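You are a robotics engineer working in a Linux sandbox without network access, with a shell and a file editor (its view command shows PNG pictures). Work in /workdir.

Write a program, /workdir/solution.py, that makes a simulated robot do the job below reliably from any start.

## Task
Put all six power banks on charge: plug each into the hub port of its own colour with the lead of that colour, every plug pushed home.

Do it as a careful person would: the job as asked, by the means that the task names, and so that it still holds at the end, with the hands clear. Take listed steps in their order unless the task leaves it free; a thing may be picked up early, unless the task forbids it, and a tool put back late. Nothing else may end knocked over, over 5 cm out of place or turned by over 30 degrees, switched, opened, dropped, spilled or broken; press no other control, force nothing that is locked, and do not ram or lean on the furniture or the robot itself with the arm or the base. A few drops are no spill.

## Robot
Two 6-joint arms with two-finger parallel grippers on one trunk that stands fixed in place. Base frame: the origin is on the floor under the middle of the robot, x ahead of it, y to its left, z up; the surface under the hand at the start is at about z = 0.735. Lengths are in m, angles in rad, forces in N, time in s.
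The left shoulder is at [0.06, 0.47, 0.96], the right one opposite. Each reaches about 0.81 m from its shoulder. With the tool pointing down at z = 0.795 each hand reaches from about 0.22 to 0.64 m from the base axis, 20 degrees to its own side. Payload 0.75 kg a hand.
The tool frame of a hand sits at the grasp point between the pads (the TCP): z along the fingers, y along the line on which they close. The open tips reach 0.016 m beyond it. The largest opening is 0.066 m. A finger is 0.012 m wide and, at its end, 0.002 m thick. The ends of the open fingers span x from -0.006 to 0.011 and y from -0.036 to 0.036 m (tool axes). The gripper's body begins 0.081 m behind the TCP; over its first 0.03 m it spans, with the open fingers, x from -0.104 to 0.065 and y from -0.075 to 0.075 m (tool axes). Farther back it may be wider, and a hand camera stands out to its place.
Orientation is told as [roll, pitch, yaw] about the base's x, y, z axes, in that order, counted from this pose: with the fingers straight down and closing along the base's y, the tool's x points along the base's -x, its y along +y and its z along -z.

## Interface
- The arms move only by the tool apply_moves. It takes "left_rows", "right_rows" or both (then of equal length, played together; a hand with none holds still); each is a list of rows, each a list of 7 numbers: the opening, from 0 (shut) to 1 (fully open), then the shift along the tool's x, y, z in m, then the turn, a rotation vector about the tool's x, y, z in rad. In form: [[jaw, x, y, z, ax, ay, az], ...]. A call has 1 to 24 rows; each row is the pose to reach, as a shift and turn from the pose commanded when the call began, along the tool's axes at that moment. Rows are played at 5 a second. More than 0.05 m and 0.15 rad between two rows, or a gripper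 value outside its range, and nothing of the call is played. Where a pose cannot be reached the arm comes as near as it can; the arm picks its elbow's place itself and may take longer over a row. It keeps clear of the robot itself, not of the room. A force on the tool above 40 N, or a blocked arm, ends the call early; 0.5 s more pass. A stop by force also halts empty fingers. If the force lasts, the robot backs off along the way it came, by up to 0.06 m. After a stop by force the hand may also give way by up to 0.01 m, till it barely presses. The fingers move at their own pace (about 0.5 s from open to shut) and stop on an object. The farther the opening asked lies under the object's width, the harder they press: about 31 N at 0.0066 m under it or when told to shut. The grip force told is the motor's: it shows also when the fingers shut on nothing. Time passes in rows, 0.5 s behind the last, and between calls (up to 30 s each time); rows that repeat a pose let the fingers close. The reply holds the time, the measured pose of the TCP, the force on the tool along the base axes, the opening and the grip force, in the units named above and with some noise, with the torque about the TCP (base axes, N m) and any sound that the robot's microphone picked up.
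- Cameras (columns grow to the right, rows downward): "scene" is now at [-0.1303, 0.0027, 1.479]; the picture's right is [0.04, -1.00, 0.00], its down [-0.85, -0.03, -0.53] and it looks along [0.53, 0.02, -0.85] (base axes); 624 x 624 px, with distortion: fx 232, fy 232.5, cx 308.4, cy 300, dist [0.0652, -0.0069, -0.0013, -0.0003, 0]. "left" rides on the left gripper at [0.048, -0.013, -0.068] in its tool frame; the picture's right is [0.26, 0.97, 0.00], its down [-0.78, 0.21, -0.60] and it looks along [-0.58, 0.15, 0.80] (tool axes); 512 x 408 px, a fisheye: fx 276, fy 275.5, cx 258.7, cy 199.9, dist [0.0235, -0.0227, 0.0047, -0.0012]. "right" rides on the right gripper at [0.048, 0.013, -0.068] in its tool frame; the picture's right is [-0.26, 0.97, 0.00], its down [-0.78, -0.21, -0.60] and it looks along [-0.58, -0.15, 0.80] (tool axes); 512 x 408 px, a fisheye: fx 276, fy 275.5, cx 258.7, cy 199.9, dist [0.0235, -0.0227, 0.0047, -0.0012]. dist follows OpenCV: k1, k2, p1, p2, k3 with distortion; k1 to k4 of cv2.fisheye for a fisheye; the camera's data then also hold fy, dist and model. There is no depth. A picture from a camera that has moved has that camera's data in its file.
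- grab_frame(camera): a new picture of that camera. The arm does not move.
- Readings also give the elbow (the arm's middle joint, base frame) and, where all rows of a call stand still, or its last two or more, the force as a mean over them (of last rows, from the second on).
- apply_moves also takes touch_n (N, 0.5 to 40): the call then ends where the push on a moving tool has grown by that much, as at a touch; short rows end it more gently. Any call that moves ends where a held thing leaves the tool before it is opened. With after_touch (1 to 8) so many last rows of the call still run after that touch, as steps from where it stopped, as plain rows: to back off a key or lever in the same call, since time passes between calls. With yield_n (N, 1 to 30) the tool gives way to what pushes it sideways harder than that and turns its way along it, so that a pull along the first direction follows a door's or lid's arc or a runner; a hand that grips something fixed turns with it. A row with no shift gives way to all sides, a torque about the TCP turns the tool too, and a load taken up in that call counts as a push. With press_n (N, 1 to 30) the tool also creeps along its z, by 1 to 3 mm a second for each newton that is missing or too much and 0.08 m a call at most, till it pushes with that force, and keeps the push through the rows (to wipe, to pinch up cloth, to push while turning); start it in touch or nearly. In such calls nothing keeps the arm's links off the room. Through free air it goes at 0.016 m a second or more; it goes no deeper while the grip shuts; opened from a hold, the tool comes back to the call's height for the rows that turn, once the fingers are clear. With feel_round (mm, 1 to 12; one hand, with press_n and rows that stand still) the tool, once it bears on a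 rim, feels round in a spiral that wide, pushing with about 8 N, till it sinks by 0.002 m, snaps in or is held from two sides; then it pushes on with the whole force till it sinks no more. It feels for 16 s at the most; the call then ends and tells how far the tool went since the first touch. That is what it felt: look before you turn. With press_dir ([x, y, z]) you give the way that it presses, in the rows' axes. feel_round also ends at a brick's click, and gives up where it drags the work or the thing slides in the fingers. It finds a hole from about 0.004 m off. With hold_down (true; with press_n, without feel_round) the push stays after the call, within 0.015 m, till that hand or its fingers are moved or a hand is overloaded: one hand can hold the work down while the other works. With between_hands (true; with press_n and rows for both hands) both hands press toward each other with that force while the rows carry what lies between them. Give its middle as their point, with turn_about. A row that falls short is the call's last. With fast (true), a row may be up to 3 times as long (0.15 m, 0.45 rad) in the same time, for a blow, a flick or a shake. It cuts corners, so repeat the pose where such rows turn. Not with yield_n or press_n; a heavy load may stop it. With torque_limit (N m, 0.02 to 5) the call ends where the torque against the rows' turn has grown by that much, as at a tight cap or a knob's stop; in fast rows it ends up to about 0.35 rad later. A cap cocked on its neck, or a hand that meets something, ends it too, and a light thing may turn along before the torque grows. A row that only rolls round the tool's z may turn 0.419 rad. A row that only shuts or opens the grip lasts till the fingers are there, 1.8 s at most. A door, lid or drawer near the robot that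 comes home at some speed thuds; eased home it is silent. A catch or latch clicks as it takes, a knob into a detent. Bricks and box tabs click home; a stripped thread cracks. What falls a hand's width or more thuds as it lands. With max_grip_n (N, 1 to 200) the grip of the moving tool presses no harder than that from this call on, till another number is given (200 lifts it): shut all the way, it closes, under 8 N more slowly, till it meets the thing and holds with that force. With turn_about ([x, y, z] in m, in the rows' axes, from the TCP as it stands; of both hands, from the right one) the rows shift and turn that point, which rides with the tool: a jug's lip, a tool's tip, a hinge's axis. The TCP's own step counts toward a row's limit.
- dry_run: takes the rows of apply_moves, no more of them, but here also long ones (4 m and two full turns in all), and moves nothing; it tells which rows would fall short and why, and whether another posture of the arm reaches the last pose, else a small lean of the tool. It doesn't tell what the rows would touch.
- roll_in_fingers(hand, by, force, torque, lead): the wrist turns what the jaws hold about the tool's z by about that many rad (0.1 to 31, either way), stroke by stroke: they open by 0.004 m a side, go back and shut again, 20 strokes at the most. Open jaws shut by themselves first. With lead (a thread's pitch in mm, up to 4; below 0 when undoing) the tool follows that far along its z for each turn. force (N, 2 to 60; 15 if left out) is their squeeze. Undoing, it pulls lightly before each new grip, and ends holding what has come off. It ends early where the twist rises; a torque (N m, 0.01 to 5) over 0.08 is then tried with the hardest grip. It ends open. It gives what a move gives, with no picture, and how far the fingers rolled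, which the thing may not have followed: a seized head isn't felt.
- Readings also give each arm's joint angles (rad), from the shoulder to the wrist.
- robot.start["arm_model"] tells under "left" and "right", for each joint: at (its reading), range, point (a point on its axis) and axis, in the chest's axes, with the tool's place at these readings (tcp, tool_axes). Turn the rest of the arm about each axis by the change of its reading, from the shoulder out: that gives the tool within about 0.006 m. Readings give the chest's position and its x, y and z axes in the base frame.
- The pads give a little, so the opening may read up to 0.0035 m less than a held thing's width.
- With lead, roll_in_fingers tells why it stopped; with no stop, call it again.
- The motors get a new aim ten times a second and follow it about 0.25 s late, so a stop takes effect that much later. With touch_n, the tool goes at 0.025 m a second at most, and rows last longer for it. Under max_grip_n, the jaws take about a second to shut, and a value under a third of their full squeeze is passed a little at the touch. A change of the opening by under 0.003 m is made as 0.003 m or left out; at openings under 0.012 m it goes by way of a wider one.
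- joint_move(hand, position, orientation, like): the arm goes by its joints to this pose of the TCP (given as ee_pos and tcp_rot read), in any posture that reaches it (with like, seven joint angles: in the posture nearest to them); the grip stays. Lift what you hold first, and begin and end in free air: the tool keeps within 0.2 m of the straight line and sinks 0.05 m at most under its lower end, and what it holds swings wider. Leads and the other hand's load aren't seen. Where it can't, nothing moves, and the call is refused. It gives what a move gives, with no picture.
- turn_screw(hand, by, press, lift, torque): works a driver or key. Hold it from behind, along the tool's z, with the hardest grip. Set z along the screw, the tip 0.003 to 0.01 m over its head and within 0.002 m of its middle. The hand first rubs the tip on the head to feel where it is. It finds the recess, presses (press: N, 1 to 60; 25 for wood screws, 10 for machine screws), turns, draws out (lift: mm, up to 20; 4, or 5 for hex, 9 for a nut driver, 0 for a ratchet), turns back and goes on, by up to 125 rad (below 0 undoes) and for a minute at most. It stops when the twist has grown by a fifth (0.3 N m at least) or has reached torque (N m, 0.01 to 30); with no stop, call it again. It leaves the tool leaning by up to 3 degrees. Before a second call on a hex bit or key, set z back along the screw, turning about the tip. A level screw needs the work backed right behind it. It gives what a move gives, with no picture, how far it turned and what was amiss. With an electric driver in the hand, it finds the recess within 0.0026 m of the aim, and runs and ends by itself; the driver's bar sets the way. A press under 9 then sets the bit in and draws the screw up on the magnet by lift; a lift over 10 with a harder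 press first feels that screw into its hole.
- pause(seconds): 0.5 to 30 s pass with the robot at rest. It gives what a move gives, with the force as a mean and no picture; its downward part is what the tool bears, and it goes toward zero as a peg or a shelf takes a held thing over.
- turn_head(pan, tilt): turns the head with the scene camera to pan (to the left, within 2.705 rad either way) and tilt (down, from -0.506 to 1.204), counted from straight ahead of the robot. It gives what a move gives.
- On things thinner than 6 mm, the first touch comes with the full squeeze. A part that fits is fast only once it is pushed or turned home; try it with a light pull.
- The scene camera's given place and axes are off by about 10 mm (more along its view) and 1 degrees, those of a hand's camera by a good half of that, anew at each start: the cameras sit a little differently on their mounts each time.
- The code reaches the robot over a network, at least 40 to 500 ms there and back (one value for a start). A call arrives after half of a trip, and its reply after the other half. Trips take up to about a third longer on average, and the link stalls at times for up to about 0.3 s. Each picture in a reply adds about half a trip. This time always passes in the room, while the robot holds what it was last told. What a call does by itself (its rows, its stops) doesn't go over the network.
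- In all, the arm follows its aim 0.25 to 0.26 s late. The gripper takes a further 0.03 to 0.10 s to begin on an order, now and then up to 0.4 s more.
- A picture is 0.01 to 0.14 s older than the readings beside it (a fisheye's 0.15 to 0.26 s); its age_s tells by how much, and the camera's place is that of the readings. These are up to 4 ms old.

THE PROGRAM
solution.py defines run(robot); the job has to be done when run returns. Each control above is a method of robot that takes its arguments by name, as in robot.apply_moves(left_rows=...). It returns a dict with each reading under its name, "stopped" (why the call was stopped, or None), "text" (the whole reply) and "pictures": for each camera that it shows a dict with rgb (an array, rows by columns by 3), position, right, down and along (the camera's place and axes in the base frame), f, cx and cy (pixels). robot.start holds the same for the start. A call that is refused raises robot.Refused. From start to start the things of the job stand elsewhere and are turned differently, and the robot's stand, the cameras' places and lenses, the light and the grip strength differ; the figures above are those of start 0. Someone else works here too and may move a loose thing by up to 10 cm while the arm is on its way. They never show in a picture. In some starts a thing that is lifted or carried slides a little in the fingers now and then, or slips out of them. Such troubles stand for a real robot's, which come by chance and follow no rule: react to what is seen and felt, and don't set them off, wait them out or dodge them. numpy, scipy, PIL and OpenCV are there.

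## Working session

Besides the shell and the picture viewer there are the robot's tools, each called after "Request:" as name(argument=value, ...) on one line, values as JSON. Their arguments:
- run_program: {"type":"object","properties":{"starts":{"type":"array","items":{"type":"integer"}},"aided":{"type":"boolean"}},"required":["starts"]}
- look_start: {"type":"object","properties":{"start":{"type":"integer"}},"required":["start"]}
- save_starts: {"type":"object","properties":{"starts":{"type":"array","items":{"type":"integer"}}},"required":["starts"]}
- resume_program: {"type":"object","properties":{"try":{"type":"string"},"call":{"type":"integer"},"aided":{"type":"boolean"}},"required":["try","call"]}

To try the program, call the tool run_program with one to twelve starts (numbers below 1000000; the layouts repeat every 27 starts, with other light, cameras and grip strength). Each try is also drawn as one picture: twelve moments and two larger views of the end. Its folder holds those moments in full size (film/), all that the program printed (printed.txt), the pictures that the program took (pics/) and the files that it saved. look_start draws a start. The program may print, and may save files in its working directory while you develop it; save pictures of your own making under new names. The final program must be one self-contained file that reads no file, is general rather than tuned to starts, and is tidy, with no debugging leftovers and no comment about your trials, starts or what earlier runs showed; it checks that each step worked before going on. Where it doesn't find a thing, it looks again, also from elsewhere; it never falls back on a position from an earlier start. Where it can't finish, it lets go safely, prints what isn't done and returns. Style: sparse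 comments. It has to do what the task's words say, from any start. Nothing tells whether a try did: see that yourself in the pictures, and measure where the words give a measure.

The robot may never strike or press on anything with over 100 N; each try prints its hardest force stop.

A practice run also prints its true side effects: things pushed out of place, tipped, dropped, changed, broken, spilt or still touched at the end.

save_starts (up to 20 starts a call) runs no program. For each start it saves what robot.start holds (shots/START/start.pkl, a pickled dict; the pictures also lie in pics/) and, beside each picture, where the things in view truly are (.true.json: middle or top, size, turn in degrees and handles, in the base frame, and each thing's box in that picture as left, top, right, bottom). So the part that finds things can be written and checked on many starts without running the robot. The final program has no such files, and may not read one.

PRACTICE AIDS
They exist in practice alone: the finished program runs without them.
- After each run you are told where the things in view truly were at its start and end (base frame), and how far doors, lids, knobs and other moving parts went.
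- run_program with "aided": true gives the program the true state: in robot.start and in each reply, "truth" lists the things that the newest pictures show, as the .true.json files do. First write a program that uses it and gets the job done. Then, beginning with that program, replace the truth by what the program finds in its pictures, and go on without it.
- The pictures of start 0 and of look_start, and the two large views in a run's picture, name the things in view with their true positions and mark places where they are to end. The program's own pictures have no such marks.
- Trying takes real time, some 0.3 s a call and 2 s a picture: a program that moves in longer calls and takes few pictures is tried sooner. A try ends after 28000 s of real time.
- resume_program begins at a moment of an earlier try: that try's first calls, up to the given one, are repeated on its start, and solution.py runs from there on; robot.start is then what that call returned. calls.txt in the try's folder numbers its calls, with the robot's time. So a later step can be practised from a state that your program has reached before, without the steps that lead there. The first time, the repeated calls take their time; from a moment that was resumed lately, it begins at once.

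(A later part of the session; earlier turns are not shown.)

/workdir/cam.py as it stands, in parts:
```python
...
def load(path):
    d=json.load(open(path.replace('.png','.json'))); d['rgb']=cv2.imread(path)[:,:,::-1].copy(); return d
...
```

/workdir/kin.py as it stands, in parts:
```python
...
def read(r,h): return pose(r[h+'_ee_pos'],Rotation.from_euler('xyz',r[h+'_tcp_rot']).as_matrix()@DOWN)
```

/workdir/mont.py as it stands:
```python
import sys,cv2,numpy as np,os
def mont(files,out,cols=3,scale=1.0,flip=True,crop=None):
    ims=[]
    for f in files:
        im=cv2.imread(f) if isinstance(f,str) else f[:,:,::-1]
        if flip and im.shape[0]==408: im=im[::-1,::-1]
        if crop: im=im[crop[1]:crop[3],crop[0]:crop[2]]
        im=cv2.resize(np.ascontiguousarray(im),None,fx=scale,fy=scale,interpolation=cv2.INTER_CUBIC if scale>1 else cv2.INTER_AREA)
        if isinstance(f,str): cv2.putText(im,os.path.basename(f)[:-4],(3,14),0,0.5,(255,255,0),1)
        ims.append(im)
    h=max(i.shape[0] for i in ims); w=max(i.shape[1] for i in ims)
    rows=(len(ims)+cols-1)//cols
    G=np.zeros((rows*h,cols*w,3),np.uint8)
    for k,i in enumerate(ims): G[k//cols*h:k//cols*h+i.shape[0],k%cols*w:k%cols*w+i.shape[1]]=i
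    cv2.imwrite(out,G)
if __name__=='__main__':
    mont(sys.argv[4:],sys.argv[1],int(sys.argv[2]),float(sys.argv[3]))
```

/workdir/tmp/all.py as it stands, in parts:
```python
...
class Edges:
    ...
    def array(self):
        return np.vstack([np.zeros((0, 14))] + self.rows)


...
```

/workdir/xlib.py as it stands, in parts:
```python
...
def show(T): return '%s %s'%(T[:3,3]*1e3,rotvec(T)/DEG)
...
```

```bash
cd /workdir; cat xlib.py | head -70; cat > t_fs.py <<'E'
from dev import *
run=glob.glob('runs/'+sys.argv[1])[0]; n=int(sys.argv[2])
P=pickle.load(open(run+'/plays.pkl','rb'))
for p in P:
    if n-5<=p['n']<=n+1:
        print({k:(show(v) if isinstance(v,np.ndarray) and v.shape==(4,4) else (len(v),show(v[0]),show(v[-1])) if k=='aims' else v) for k,v in p.items()})
E
python3 t_fs.py 058_start185 369 | cut -c1-900; python3 t_fs.py 058_start195 539 | cut -c1-900
```

```text
import pickle, traceback
np.set_printoptions(suppress=True,linewidth=250,precision=1)
PLAYS=[]; CALLS=[0]; SHOTS=[]; LIMIT=[24]; SCENE=False; JOB=[None]
def log(*a): print(*a)
class Rec:
    def __init__(s,r): s.r=r; s.start=r.start; s.Refused=r.Refused
    def __getattr__(s,name):
        f=getattr(s.r,name)
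        def g(**kw):
            CALLS[0]+=1; return f(**kw)
        return g
def show(T): return '%s %s'%(T[:3,3]*1e3,rotvec(T)/DEG)
def shot(a,tag,margin=2):
    p=a.look(margin); j=JOB[0]
    SHOTS.append(dict(tag=tag,n=CALLS[0],hand=a.hand,cam=p.cam,tool=a.tool,read=a.read,mount=a.mount,width=a.width,lens=(p.f,p.c,p.k),S=j.station,home=set(j.home),offered=set(j.offered),told=p.told))
    print('[%d]'%CALLS[0],end='')
    return p
def txt(a): return [l for l in a.reply['text'].split('\n') if not l.startswith(('left_','right_','chest','head','time','left j','right j'))]
_play=Arm.play
def play(self,aims,jaw=None,**how):
    try: _play(self,aims,jaw,**how)
    finally:
        r=self.reply; h=self.hand
        PLAYS.append(dict(n=CALLS[0],hand=h,aim=self.aim,read=self.read,q=self.q,lag=self.lag,force=self.force,ft=r[h+'_ft_force'],torque=r[h+'_torque'],J=self.forward(self.q)[1],raw=r[h+'_joint angles'],text=txt(self),last=aims[-3:],keys=[k for k in r if 'mean' in k]))
Arm.play=play
def run(robot):
    job=JOB[0]=Job(Rec(robot))
    try: job.work(); job.finish()
    except Exception: traceback.print_exc(file=__import__('sys').stdout)
    finally:
        pickle.dump(SHOTS,open('shots.pkl','wb')); pickle.dump(PLAYS,open('plays.pkl','wb'))
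        print(' '*2300); print('RESULT',len(job.home),'home; tries',sum(job.tries.values()),'missing',' '.join(COLOURS[k[0]][0]+'WN'[k[1]] for k in KEYS if k not in job.home))
{'n': 365, 'hand': 'left', 'aim': '[ 359.38   496.902 1048.756] [ -1.291 179.869   2.239]', 'read': '[ 358.3  495.8 1047.2] [ -1.26  179.768   0.901]', 'q': array([-0.08 , -0.198,  1.832, -0.01 ,  1.504, -0.066]), 'lag': array([-0.007, -0.004,  0.009,  0.015, -0.006, -0.008]), 'force': array([-6.88, -0.24, -4.59]), 'ft': [-6.7, -1.2, -4.5], 'torque': [-0.03, -0.35, -0.02], 'J': array([[ 0.026,  0.087, -0.218,  0.016, -0.199, -0.   ],
       [-0.299,  0.007, -0.017, -0.199, -0.016,  0.   ],
       [ 0.   , -0.3  , -0.3  , -0.002, -0.001,  0.   ],
       [ 0.   , -0.08 , -0.08 , -0.995, -0.079, -0.003],
       [ 0.   ,  0.997,  0.997, -0.08 ,  0.997, -0.01 ],
       [-1.   ,  0.   , -0.   ,  0.063,  0.01 ,  1.   ]]), 'raw': [-0.08, -0.197, 0.0, 1.831, -0.009, 1.504, -0.066], 'text': [], 'last': [array([[-1.   , -0.014,  0.002,  0.359],
       [-0.014,  1.   ,  0.025,  0.497],
       [-0.002,  0.025, -1.   ,  1.049],
       [ 0.   ,  0.   ,  0.   ,  1.   ]]), array([[-1.   , -0.014,  0.002,  0.359],
       [-0.014,  1.   ,  0.025,  0.497],
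       [-0.002,  0.025, -1.   ,  1.049],
       [ 0.   ,  0.   ,  0.   ,  1.   ]]), array([[-1.   , -0.014,  0.002,  0.359],
       [-0.014,  1.   ,  0.025,  0.497],
       [-0.002,  0.025, -1.   ,  1.049],
       [ 0.   ,  0.   ,  0.   ,  1.   ]])], 'keys': ['left_mean force', 'right_mean force']}
{'n': 366, 'hand': 'right', 'aim': '[ 281.286 -427.663  904.396] [ -6.842 179.074   0.524]', 'read': '[ 281.5 -426.2  906.8] [ -6.991 178.696   1.86 ]', 'q': array([ 0.179, -0.308,  2.431,  0.021,  0.997,  0.089]), 'lag': array([-0.006, -0.009, -0.001,  0.017,  0.002, -0.017]), 'force': array([ 0.22, -0.04,  3.56]), 'ft': [0.4, -0.8, 3.8], 'torque': [0.0, 0.32, -0.03], 'J': array([[-0.044, -0.052, -0.351, -0.028, -0.197,  0.   ],
       [ 0.221, -0.01 , -0.064,  0.165, -0.033, -0.   ],
       [ 0.   , -0.226, -0.26 ,  0.003, -0.004, -0.   ],
       [ 0.   , -0.179, -0.179,  0.838, -0.168,  0.018],
       [ 0.   ,  0.984,  0.984,  0.152,  0.986,  0.021],
       [ 1.   ,  0.   ,  0.   , -0.525,  0.018, -1.   ]]), 'raw': [0.18, -0.307, 0.0, 2.431, 0.021, 0.997, 0.089], 'text': [], 'last': [array([[-0.997, -0.076,  0.014,  0.281],
       [-0.076,  0.997,  0.006, -0.428],
       [-0.014,  0.005, -1.   ,  0.904],
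       [ 0.   ,  0.   ,  0.   ,  1.   ]]), array([[-0.997, -0.076,  0.014,  0.281],
       [-0.076,  0.997,  0.006, -0.428],
       [-0.014,  0.005, -1.   ,  0.904],
       [ 0.   ,  0.   ,  0.   ,  1.   ]]), array([[-0.997, -0.076,  0.014,  0.281],
       [-0.076,  0.997,  0.006, -0.428],
       [-0.014,  0.005, -1.   ,  0.904],
       [ 0.   ,  0.   ,  0.   ,  1.   ]])], 'keys': ['left_mean force', 'right_mean force']}
{'n': 368, 'hand': 'right', 'aim': '[ 253.112 -484.569  778.943] [ -63.95  -151.457  -11.114]', 'read': '[ 254.3 -481.3  780.4] [ -64.323 -151.41   -12.388]', 'q': array([-0.25 ,  0.183,  2.531,  0.296,  0.69 ,  0.299]), 'lag': array([ 0.002, -0.007,  0.003,  0.025,  0.002, -0.016]), 'force': array([ 1.8, -0.8,  4. ]), 'ft': [1.8, -0.8, 4.0], 'torque': [0.13, 0.3, 0.08], 'J': array([[ 0.011, -0.174, -0.449,  0.063, -0.17 , -0.   ],
       [ 0.194,  0.044,  0.115,  0.11 ,  0.09 , -0.   ],
       [-0.   , -0.191, -0.078,  0.015,  0.055, -0.   ],
       [ 0.   ,  0.247,  0.247,  0.402,  0.493, -0.181],
       [ 0.   ,  0.969,  0.969, -0.103,  0.861,  0.238],
       [ 1.   ,  0.   ,  0.   , -0.91 ,  0.121, -0.954]]), 'raw': [-0.25, 0.183, 0.0, 2.531, 0.295, 0.691, 0.298], 'text': [], 'last': [array([[-0.669,  0.719, -0.19 ,  0.253],
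       [ 0.683,  0.695,  0.224, -0.485],
       [ 0.293,  0.02 , -0.956,  0.813],
       [ 0.   ,  0.   ,  0.   ,  1.   ]]), array([[-0.669,  0.719, -0.19 ,  0.253],
       [ 0.683,  0.695,  0.224, -0.485],
       [ 0.293,  0.02 , -0.956,  0.779],
       [ 0.   ,  0.   ,  0.   ,  1.   ]]), array([[-0.669,  0.719, -0.19 ,  0.253],
       [ 0.683,  0.695,  0.224, -0.485],
       [ 0.293,  0.02 , -0.956,  0.779],
       [ 0.   ,  0.   ,  0.   ,  1.   ]])], 'keys': []}
{'n': 370, 'hand': 'right', 'aim': '[ 251.777 -486.93   769.616] [ -64.395 -151.609  -11.251]', 'read': '[ 254.  -482.2  770.7] [ -63.991 -151.779  -12.545]', 'q': array([-0.254,  0.222,  2.534,  0.311,  0.646,  0.27 ]), 'lag': array([ 0.01 , -0.002, -0.001,  0.027,  0.003, -0.019]), 'force': array([ 1.8, -0.6,  4.7]), 'ft': [1.8, -0.6, 4.7], 'torque': [0.11, 0.28, 0.09], 'J': array([[ 0.012, -0.183, -0.454,  0.062, -0.168, -0.   ],
       [ 0.194,  0.047,  0.117,  0.102,  0.094, -0.   ],
       [-0.   , -0.191, -0.067,  0.014,  0.054, -0.   ],
       [ 0.   ,  0.25 ,  0.25 ,  0.364,  0.513, -0.177],
       [ 0.   ,  0.968,  0.968, -0.094,  0.85 ,  0.237],
       [ 1.   ,  0.   , -0.   , -0.927,  0.115, -0.955]]), 'raw': [-0.253, 0.222, 0.0, 2.534, 0.312, 0.646, 0.271], 'text': [], 'last': [array([[-0.667,  0.722, -0.184,  0.252],
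       [ 0.687,  0.692,  0.223, -0.487],
       [ 0.288,  0.023, -0.957,  0.77 ],
       [ 0.   ,  0.   ,  0.   ,  1.   ]]), array([[-0.667,  0.722, -0.184,  0.252],
       [ 0.687,  0.692,  0.223, -0.487],
       [ 0.288,  0.023, -0.957,  0.77 ],
       [ 0.   ,  0.   ,  0.   ,  1.   ]])], 'keys': []}
{'n': 534, 'hand': 'right', 'aim': '[ 274.728 -268.28   804.895] [ 115.414 -128.062  -12.173]', 'read': '[ 271.1 -268.6  801.9] [ 115.139 -127.653  -12.498]', 'q': array([ 0.669,  0.26 ,  2.221,  0.187,  0.813, -0.939]), 'lag': array([ 0.004,  0.006,  0.007,  0.007, -0.005, -0.003]), 'force': array([-0.5,  0.5, -6.8]), 'ft': [-0.5, 0.5, -6.8], 'torque': [0.19, -0.22, -0.11], 'J': array([[-0.201, -0.124, -0.34 , -0.072, -0.169,  0.   ],
       [ 0.211, -0.098, -0.268,  0.125, -0.101,  0.   ],
       [ 0.   , -0.29 , -0.156,  0.017,  0.032, -0.   ],
       [ 0.   , -0.62 , -0.62 ,  0.481, -0.494, -0.195],
       [ 0.   ,  0.785,  0.785,  0.38 ,  0.862,  0.018],
       [ 1.   ,  0.   ,  0.   , -0.79 ,  0.114, -0.981]]), 'raw': [0.668, 0.26, 0.0, 2.222, 0.187, 0.813, -0.939], 'text': [], 'last': [array([[-0.104, -0.977, -0.186,  0.272],
       [-0.995,  0.102,  0.021, -0.268],
       [-0.001,  0.187, -0.982,  0.793],
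       [ 0.   ,  0.   ,  0.   ,  1.   ]]), array([[-0.104, -0.977, -0.186,  0.275],
       [-0.995,  0.102,  0.021, -0.268],
       [-0.001,  0.187, -0.982,  0.805],
       [ 0.   ,  0.   ,  0.   ,  1.   ]]), array([[-0.104, -0.977, -0.186,  0.275],
       [-0.995,  0.102,  0.021, -0.268],
       [-0.001,  0.187, -0.982,  0.805],
       [ 0.   ,  0.   ,  0.   ,  1.   ]])], 'keys': []}
{'n': 535, 'hand': 'right', 'aim': '[ 274.618 -267.228  888.928] [ 115.498 -128.415  -12.493]', 'read': '[ 270.9 -268.5  882.8] [ 115.202 -127.698  -12.619]', 'q': array([ 0.669,  0.057,  2.147,  0.154,  1.085, -0.882]), 'lag': array([ 0.004,  0.01 ,  0.014,  0.002, -0.011, -0.002]), 'force': array([-1.3,  0. , -6.7]), 'ft': [-1.3, 0.0, -6.7], 'torque': [0.22, -0.16, -0.06], 'J': array([[-0.201, -0.061, -0.293, -0.096, -0.163,  0.   ],
       [ 0.211, -0.048, -0.232,  0.147, -0.111,  0.   ],
       [ 0.   , -0.29 , -0.214,  0.022,  0.03 , -0.   ],
       [ 0.   , -0.62 , -0.62 ,  0.632, -0.542, -0.195],
       [ 0.   ,  0.784,  0.784,  0.5  ,  0.831,  0.019],
       [ 1.   ,  0.   , -0.   , -0.592,  0.124, -0.981]]), 'raw': [0.67, 0.056, 0.0, 2.147, 0.154, 1.086, -0.881], 'text': [], 'last': [array([[-0.106, -0.977, -0.184,  0.275],
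       [-0.994,  0.103,  0.027, -0.267],
       [-0.008,  0.186, -0.983,  0.833],
       [ 0.   ,  0.   ,  0.   ,  1.   ]]), array([[-0.106, -0.977, -0.184,  0.275],
       [-0.994,  0.103,  0.027, -0.267],
       [-0.008,  0.186, -0.983,  0.861],
       [ 0.   ,  0.   ,  0.   ,  1.   ]]), array([[-0.106, -0.977, -0.184,  0.275],
       [-0.994,  0.103,  0.027, -0.267],
       [-0.008,  0.186, -0.983,  0.889],
       [ 0.   ,  0.   ,  0.   ,  1.   ]])], 'keys': []}
{'n': 536, 'hand': 'right', 'aim': '[ 528.238 -452.992  908.923] [ -7.578 176.969  -1.736]', 'read': '[ 524.5 -449.8  912.2] [ -8.142 177.11   -0.251]', 'q': array([ 0.044,  0.405,  1.507, -0.003,  1.183, -0.047]), 'lag': array([ 0.   , -0.013,  0.009,  0.018,  0.007, -0.013]), 'force': array([-10.86,  -0.7 ,  -1.52]), 'ft': [-12.7, -0.6, -2.2], 'torque': [0.07, -0.33, -0.02], 'J': array([[-0.02 , -0.048, -0.3  , -0.008, -0.199,  0.   ],
       [ 0.465, -0.002, -0.013,  0.185, -0.009, -0.   ],
       [ 0.   , -0.465, -0.292, -0.001, -0.009,  0.   ],
       [ 0.   , -0.044, -0.044,  0.941, -0.046,  0.046],
       [ 0.   ,  0.999,  0.999,  0.042,  0.999, -0.001],
       [ 1.   ,  0.   ,  0.   , -0.335, -0.003, -0.999]]), 'raw': [0.045, 0.405, 0.0, 1.506, -0.003, 1.183, -0.047], 'text': [], 'last': [array([[-0.995, -0.085,  0.051,  0.528],
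       [-0.086,  0.996, -0.017, -0.453],
       [-0.049, -0.022, -0.999,  0.909],
       [ 0.   ,  0.   ,  0.   ,  1.   ]]), array([[-0.995, -0.085,  0.051,  0.528],
       [-0.086,  0.996, -0.017, -0.453],
       [-0.049, -0.022, -0.999,  0.909],
       [ 0.   ,  0.   ,  0.   ,  1.   ]]), array([[-0.995, -0.085,  0.051,  0.528],
       [-0.086,  0.996, -0.017, -0.453],
       [-0.049, -0.022, -0.999,  0.909],
       [ 0.   ,  0.   ,  0.   ,  1.   ]])], 'keys': ['left_mean force', 'right_mean force']}
{'n': 538, 'hand': 'right', 'aim': '[ 491.624 -434.169  777.137] [-116.827  136.094   -3.068]', 'read': '[ 491.8 -429.   780.8] [-116.2    135.595   -2.829]', 'q': array([ 0.1  ,  0.547,  1.776, -0.017,  0.78 , -1.306]), 'lag': array([ 0.007, -0.012,  0.006,  0.015, -0.005, -0.002]), 'force': array([1.9, 0.9, 4.4]), 'ft': [1.9, 0.9, 4.4], 'torque': [0.05, 0.31, -0.05], 'J': array([[-0.041, -0.178, -0.403, -0.016, -0.198,  0.   ],
       [ 0.432, -0.018, -0.04 ,  0.14 , -0.022,  0.   ],
       [ 0.   , -0.434, -0.227, -0.002, -0.008,  0.   ],
       [ 0.   , -0.1  , -0.1  ,  0.727, -0.111,  0.04 ],
       [ 0.   ,  0.995,  0.995,  0.073,  0.994, -0.008],
       [ 1.   ,  0.   , -0.   , -0.683, -0.013, -0.999]]), 'raw': [0.099, 0.546, 0.0, 1.777, -0.017, 0.78, -1.307], 'text': [], 'last': [array([[-0.152, -0.988,  0.03 ,  0.492],
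       [-0.988,  0.151, -0.019, -0.434],
       [ 0.014, -0.033, -0.999,  0.811],
       [ 0.   ,  0.   ,  0.   ,  1.   ]]), array([[-0.152, -0.988,  0.03 ,  0.492],
       [-0.988,  0.151, -0.019, -0.434],
       [ 0.014, -0.033, -0.999,  0.777],
       [ 0.   ,  0.   ,  0.   ,  1.   ]]), array([[-0.152, -0.988,  0.03 ,  0.492],
       [-0.988,  0.151, -0.019, -0.434],
       [ 0.014, -0.033, -0.999,  0.777],
       [ 0.   ,  0.   ,  0.   ,  1.   ]])], 'keys': []}
{'n': 540, 'hand': 'right', 'aim': '[ 499.691 -425.876  771.583] [-115.815  135.729   -4.071]', 'read': '[ 495.5 -423.9  771.6] [-116.277  135.149   -2.79 ]', 'q': array([ 0.11 ,  0.576,  1.761, -0.015,  0.763, -1.301]), 'lag': array([-0.   , -0.007,  0.013,  0.019, -0.001, -0.021]), 'force': array([-8.1, -1.8,  2.7]), 'ft': [-8.1, -1.8, 2.7], 'torque': [-0.14, 0.27, 0.06], 'J': array([[-0.046, -0.187, -0.405, -0.017, -0.198,  0.   ],
       [ 0.435, -0.021, -0.045,  0.137, -0.024,  0.   ],
       [ 0.   , -0.438, -0.225, -0.001, -0.008,  0.   ],
       [ 0.   , -0.11 , -0.11 ,  0.716, -0.12 ,  0.043],
       [ 0.   ,  0.994,  0.994,  0.079,  0.993, -0.006],
       [ 1.   ,  0.   , -0.   , -0.693, -0.011, -0.999]]), 'raw': [0.11, 0.576, 0.0, 1.761, -0.016, 0.763, -1.3], 'text': [], 'last': [array([[-0.158, -0.986,  0.05 ,  0.5  ],
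       [-0.987,  0.157, -0.017, -0.426],
       [ 0.009, -0.052, -0.999,  0.772],
       [ 0.   ,  0.   ,  0.   ,  1.   ]]), array([[-0.158, -0.986,  0.05 ,  0.5  ],
       [-0.987,  0.157, -0.017, -0.426],
       [ 0.009, -0.052, -0.999,  0.772],
       [ 0.   ,  0.   ,  0.   ,  1.   ]])], 'keys': []}
```

```bash
cd /workdir; cat > t_fs.py <<'E'
from dev import *
np.set_printoptions(precision=1)
run=glob.glob('runs/'+sys.argv[1])[0]; n=int(sys.argv[2]); m=int(sys.argv[3])
P=pickle.load(open(run+'/plays.pkl','rb')); C=open(run+'/calls.txt').read().splitlines()
for p in P:
    if n<=p['n']<=m: print(p['n'],p['hand'][0],'aim z %.1f'%(p['last'][-1][2,3]*1e3),'read',p['read'][:3,3]*1e3,'F',p['force'],np.array(p['torque'])*10,[t[-90:] for t in p['text']])
E
python3 t_fs.py 058_start185 370 391; python3 t_fs.py 058_start195 540 555; sed -n '553,556p' runs/058_start195/calls.txt | cut -c1-200
```

```text
370 r aim z 769.6 read [ 254.  -482.2  770.7] F [ 1.8 -0.6  4.7] [1.1 2.8 0.9] []
371 r aim z 773.7 read [ 253.8 -484.5  770.7] F [ 3.  -0.2 -7. ] [-1.7 -2.1  0.1] []
372 r aim z 757.1 read [ 253.2 -481.6  758.8] F [-0.3 -0.5  3.9] [2.  2.4 0.2] []
373 r aim z 755.6 read [ 253.3 -481.9  757.6] F [ 0.7 -0.8  4.7] [1.6 2.7 0.8] []
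374 r aim z 754.1 read [ 252.8 -481.8  756.3] F [ 0.8 -0.7  4.3] [1.7 2.8 1.2] []
375 r aim z 752.6 read [ 252.9 -482.2  754.7] F [ 0.9 -0.7  4.1] [0.9 2.8 0.8] []
376 r aim z 751.1 read [ 252.1 -481.8  752.5] F [-1.5 -0.4  4.6] [1.4 2.8 1.1] []
377 r aim z 749.6 read [ 252.  -481.8  751. ] F [ 0.7 -0.2  5. ] [1.  2.4 1.1] []
378 r aim z 748.1 read [ 252.3 -481.1  749.7] F [-0.5 -1.1  4.5] [1.5 2.4 1.3] []
379 r aim z 746.6 read [ 252.2 -481.   748.7] F [-0.5 -0.3  4.8] [1.3 2.4 1. ] []
380 r aim z 745.1 read [ 252.4 -481.   748.5] F [-2.4 -0.7 13.7] [2.1 2.2 1. ] []
381 r aim z 745.9 read [ 252.4 -481.   748.5] F [-2.5 -0.9 11. ] [ 0.5 -1.1 -0.1] []
382 r aim z 745.9 read [ 250.9 -481.9  748.3] F [-5.4 -1.6 11.6] [-1.3 -1.8 -0.5] []
383 r aim z 746.7 read [ 250.8 -482.   748.2] F [-6.2 -2.2 10.9] [-2.3 -1.7 -0.4] []
384 r aim z 746.7 read [ 248.3 -483.7  748.8] F [-7.6 -5.4 10.4] [-2.3 -1.3 -1.2] []
385 r aim z 746.7 read [ 248.  -483.6  749.1] F [-9.4 -7.8 13. ] [ 0.8  0.4 -1. ] ['stops so far: 1, the hardest at 40 N', 'at 40 N (the readings are from after the stop); the commanded pose is now the measured one']
387 r aim z 749.1 read [ 247.2 -484.5  748.9] F [1.7 0.7 2.3] [0.4 1.5 0.2] ['stops so far: 1, the hardest at 40 N']
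388 r aim z 749.1 read [ 247.6 -485.2  748.8] F [ 3.4 -1.   1. ] [ 2.1  2.3 -0.1] ['stops so far: 1, the hardest at 40 N']
389 r aim z 787.0 read [ 259.4 -498.4  783.5] F [-0.6  0.9 -7.9] [-1.3 -3.  -0.9] ['stops so far: 1, the hardest at 40 N']
390 r aim z 908.9 read [ 259.8 -499.4  904.6] F [ 0.2 -0.1 -6.4] [-0.4 -3.  -0.8] ['stops so far: 1, the hardest at 40 N']
540 r aim z 771.6 read [ 495.5 -423.9  771.6] F [-8.1 -1.8  2.7] [-1.4  2.7  0.6] []
541 r aim z 777.2 read [ 495.2 -423.4  771.7] F [ 5.   0.6 -4.4] [-0.3 -3.2  0.6] []
542 r aim z 757.3 read [ 494.9 -420.2  760.3] F [ 0.2 -0.1  4. ] [ 0.1  3.2 -0.5] []
543 r aim z 755.8 read [ 494.6 -420.1  759.2] F [-1.3 -1.1  5. ] [ 0.4  3.4 -0.3] []
544 r aim z 754.3 read [ 493.9 -419.8  756.8] F [-3.  -0.5  3. ] [ 0.5  3.  -0.8] []
545 r aim z 752.8 read [ 493.6 -419.5  754.7] F [-3.4 -0.7  3.4] [ 0.2  3.2 -0.6] []
546 r aim z 751.3 read [ 494.2 -419.8  753.8] F [-2.7 -0.8  2.8] [ 0.2  3.2 -0.4] []
547 r aim z 749.8 read [ 493.9 -419.7  752.5] F [-3.   0.5  4.3] [-0.1  3.4 -0.6] []
548 r aim z 748.3 read [ 494.1 -419.7  751.6] F [-4.5 -1.3  7.7] [ 0.3  3.8 -0.8] []
549 r aim z 746.8 read [ 494.2 -419.8  751.6] F [-1.8 -1.1  9.8] [ 0.   5.  -0.5] []
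550 r aim z 746.8 read [ 493.1 -419.4  751.2] F [-7.9 -0.7 10.8] [ 0.3 -0.9 -1.2] []
551 r aim z 746.8 read [ 492.4 -419.2  751.4] F [-10.6  -0.7  11.1] [-0.2  0.1 -1. ] ['stops so far: 1, the hardest at 40 N', 'at 40 N (the readings are from after the stop); the commanded pose is now the measured one']
553 r aim z 794.1 read [ 494.9 -422.2  786.5] F [-0.8  1.4 -8.2] [-0.4 -3.4  0.3] ['stops so far: 1, the hardest at 40 N']
554 r aim z 913.6 read [ 496.1 -421.6  905. ] F [-0.2 -0.2 -6.1] [-0.2 -3.7  0.2] ['stops so far: 1, the hardest at 40 N']
553 1000.6 s apply_moves
554 1002.2 s apply_moves
555 1003.9 s joint_move
556 1006.8 s apply_moves
```

```bash
cd /workdir; cp solution.py tmp/dev_058.py; cat final.py; python3 final.py; python3 lint.py; wc solution.py; grep -nE 'log\(|shot\(|SHOTS|CALLS|#D|open\(|pickle|truth|print\(' solution.py; grep -nE '^\s*#|  # ' solution.py | grep -v -- '-----' | cut -c1-190; tail -22 solution.py; awk 'length>160' solution.py | wc -l
```

```text
import glob,re
src=''.join(open(f).read() for f in sorted(glob.glob('/workdir/src/*.py')))
src=''.join(l for l in src.splitlines(True) if not l.rstrip().endswith('#D'))
src=re.sub(r"shot\(([\w.]+), (?:'\w+'|tag)(?:, (\d))?\)",lambda m:'%s.look(%s)'%(m[1],m[2] or ''),src)
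src=src.replace(', tag,',',').replace(', tag)',')')
src=re.sub(r", '(?:edge|glance|cord|entry|down|end|again)'(?=[,)])",'',src).replace(", 'al%d' % k",'')
open('/workdir/solution.py','w').write(src)
print([l for l in src.splitlines() if re.search(r"log\(|shot\(|\btag\b|SHOTS|CALLS|show\(|#D|info\b",l)])
print([l.strip()[:90] for l in src.splitlines() if re.search(r"[ (]'\w+'",l)])
['            log = np.log(rgb + 8)']
['return f"{(\'wide\', \'narrow\')[key[1]]} {COLOURS[key[0]]} plug"']
undefined {}
unused ['run']
set only []
no attr []
  2244  15629 117328 solution.py
147:            log = np.log(rgb + 8)
1609:    def footprint(self, colour):
1619:        return np.vstack([np.full((1, 3), 9.0)] + [self.footprint(other) for other in range(6) if other != colour])
1626:        points = self.footprint(colour)
1631:        gaps = {other: box_gap(put(inv(self.station), self.footprint(other)) * (1, 1, 0), *lane(colour)) for other in self.movable()}
1772:            spot = self.footprint(colour).mean(0)[:2] + shift
2016:            print(trouble)
2200:            print(f"{trouble}; trying again")
2244:    print("Not plugged in: " + ", ".join(missing) if missing else "All six power banks are on charge.")
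160:            # In bright light, yellow's red and green are both clipped, and white loses its colour cast.
393:# Its frame: on the table under the middle of the hub's front, x into the hub, y to the left.
491:# A plug's frame: in the middle of the face that the blade stands on, x along the blade, z out of a broad side.
524:    # Drop points that lie in front of another part of the plug, or behind it.
780:        # By how much each joint trails its command when it last went down (row 0) or up (row 1).
1199:    # A lead that is left short of its berth has to lie where the right hand can take it on.
1230:    # The lift slants away from the robot's platform, whose edge could catch the hanging plugs.
1333:SURE = 3  # a plug that hasn't snapped in counts as home only after hard pushes with at least so many grips
1416:            # A hanging cord is laid out to one side; lowered straight down it would kink.
1547:                # A plug that stays lost is also tried where it shows only faintly.
1752:        # A leaning hand keeps the cord by its lower finger; the upper one would pass over it.
1987:        # A plug that snaps only as the push eases off may not be all the way in.
2005:                # Fingertips that reach the plug's face meet the hub before the plug is home; that takes a new grip.
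            while self.queue():
                colour = self.queue()[0]
                self.tries[colour] += 1
                done = self.attempt(self.step, colour)
                self.snags[colour] = 0 if done else self.snags[colour] + 1
                if self.hooked or not done and colour not in self.unplugged():
                    self.check(key for key in self.home if abs(key[0] - colour) == 1)
                self.hooked = False
            self.check(self.home)

    def finish(self):
        self.recover()
        for arm in self.arms:
            self.attempt(self.go, arm, self.rest_pose(arm), FULL)


def run(robot):
    job = Job(robot)
    job.work()
    job.finish()
    missing = [name(key) for key in KEYS if key not in job.home]
    print("Not plugged in: " + ", ".join(missing) if missing else "All six power banks are on charge.")
1
```

```bash
cd /workdir; cp solution.py tmp/final_059.py; md5sum solution.py
```

```text
0ee8078f749831c1136f76951b3d10fc  solution.py
```

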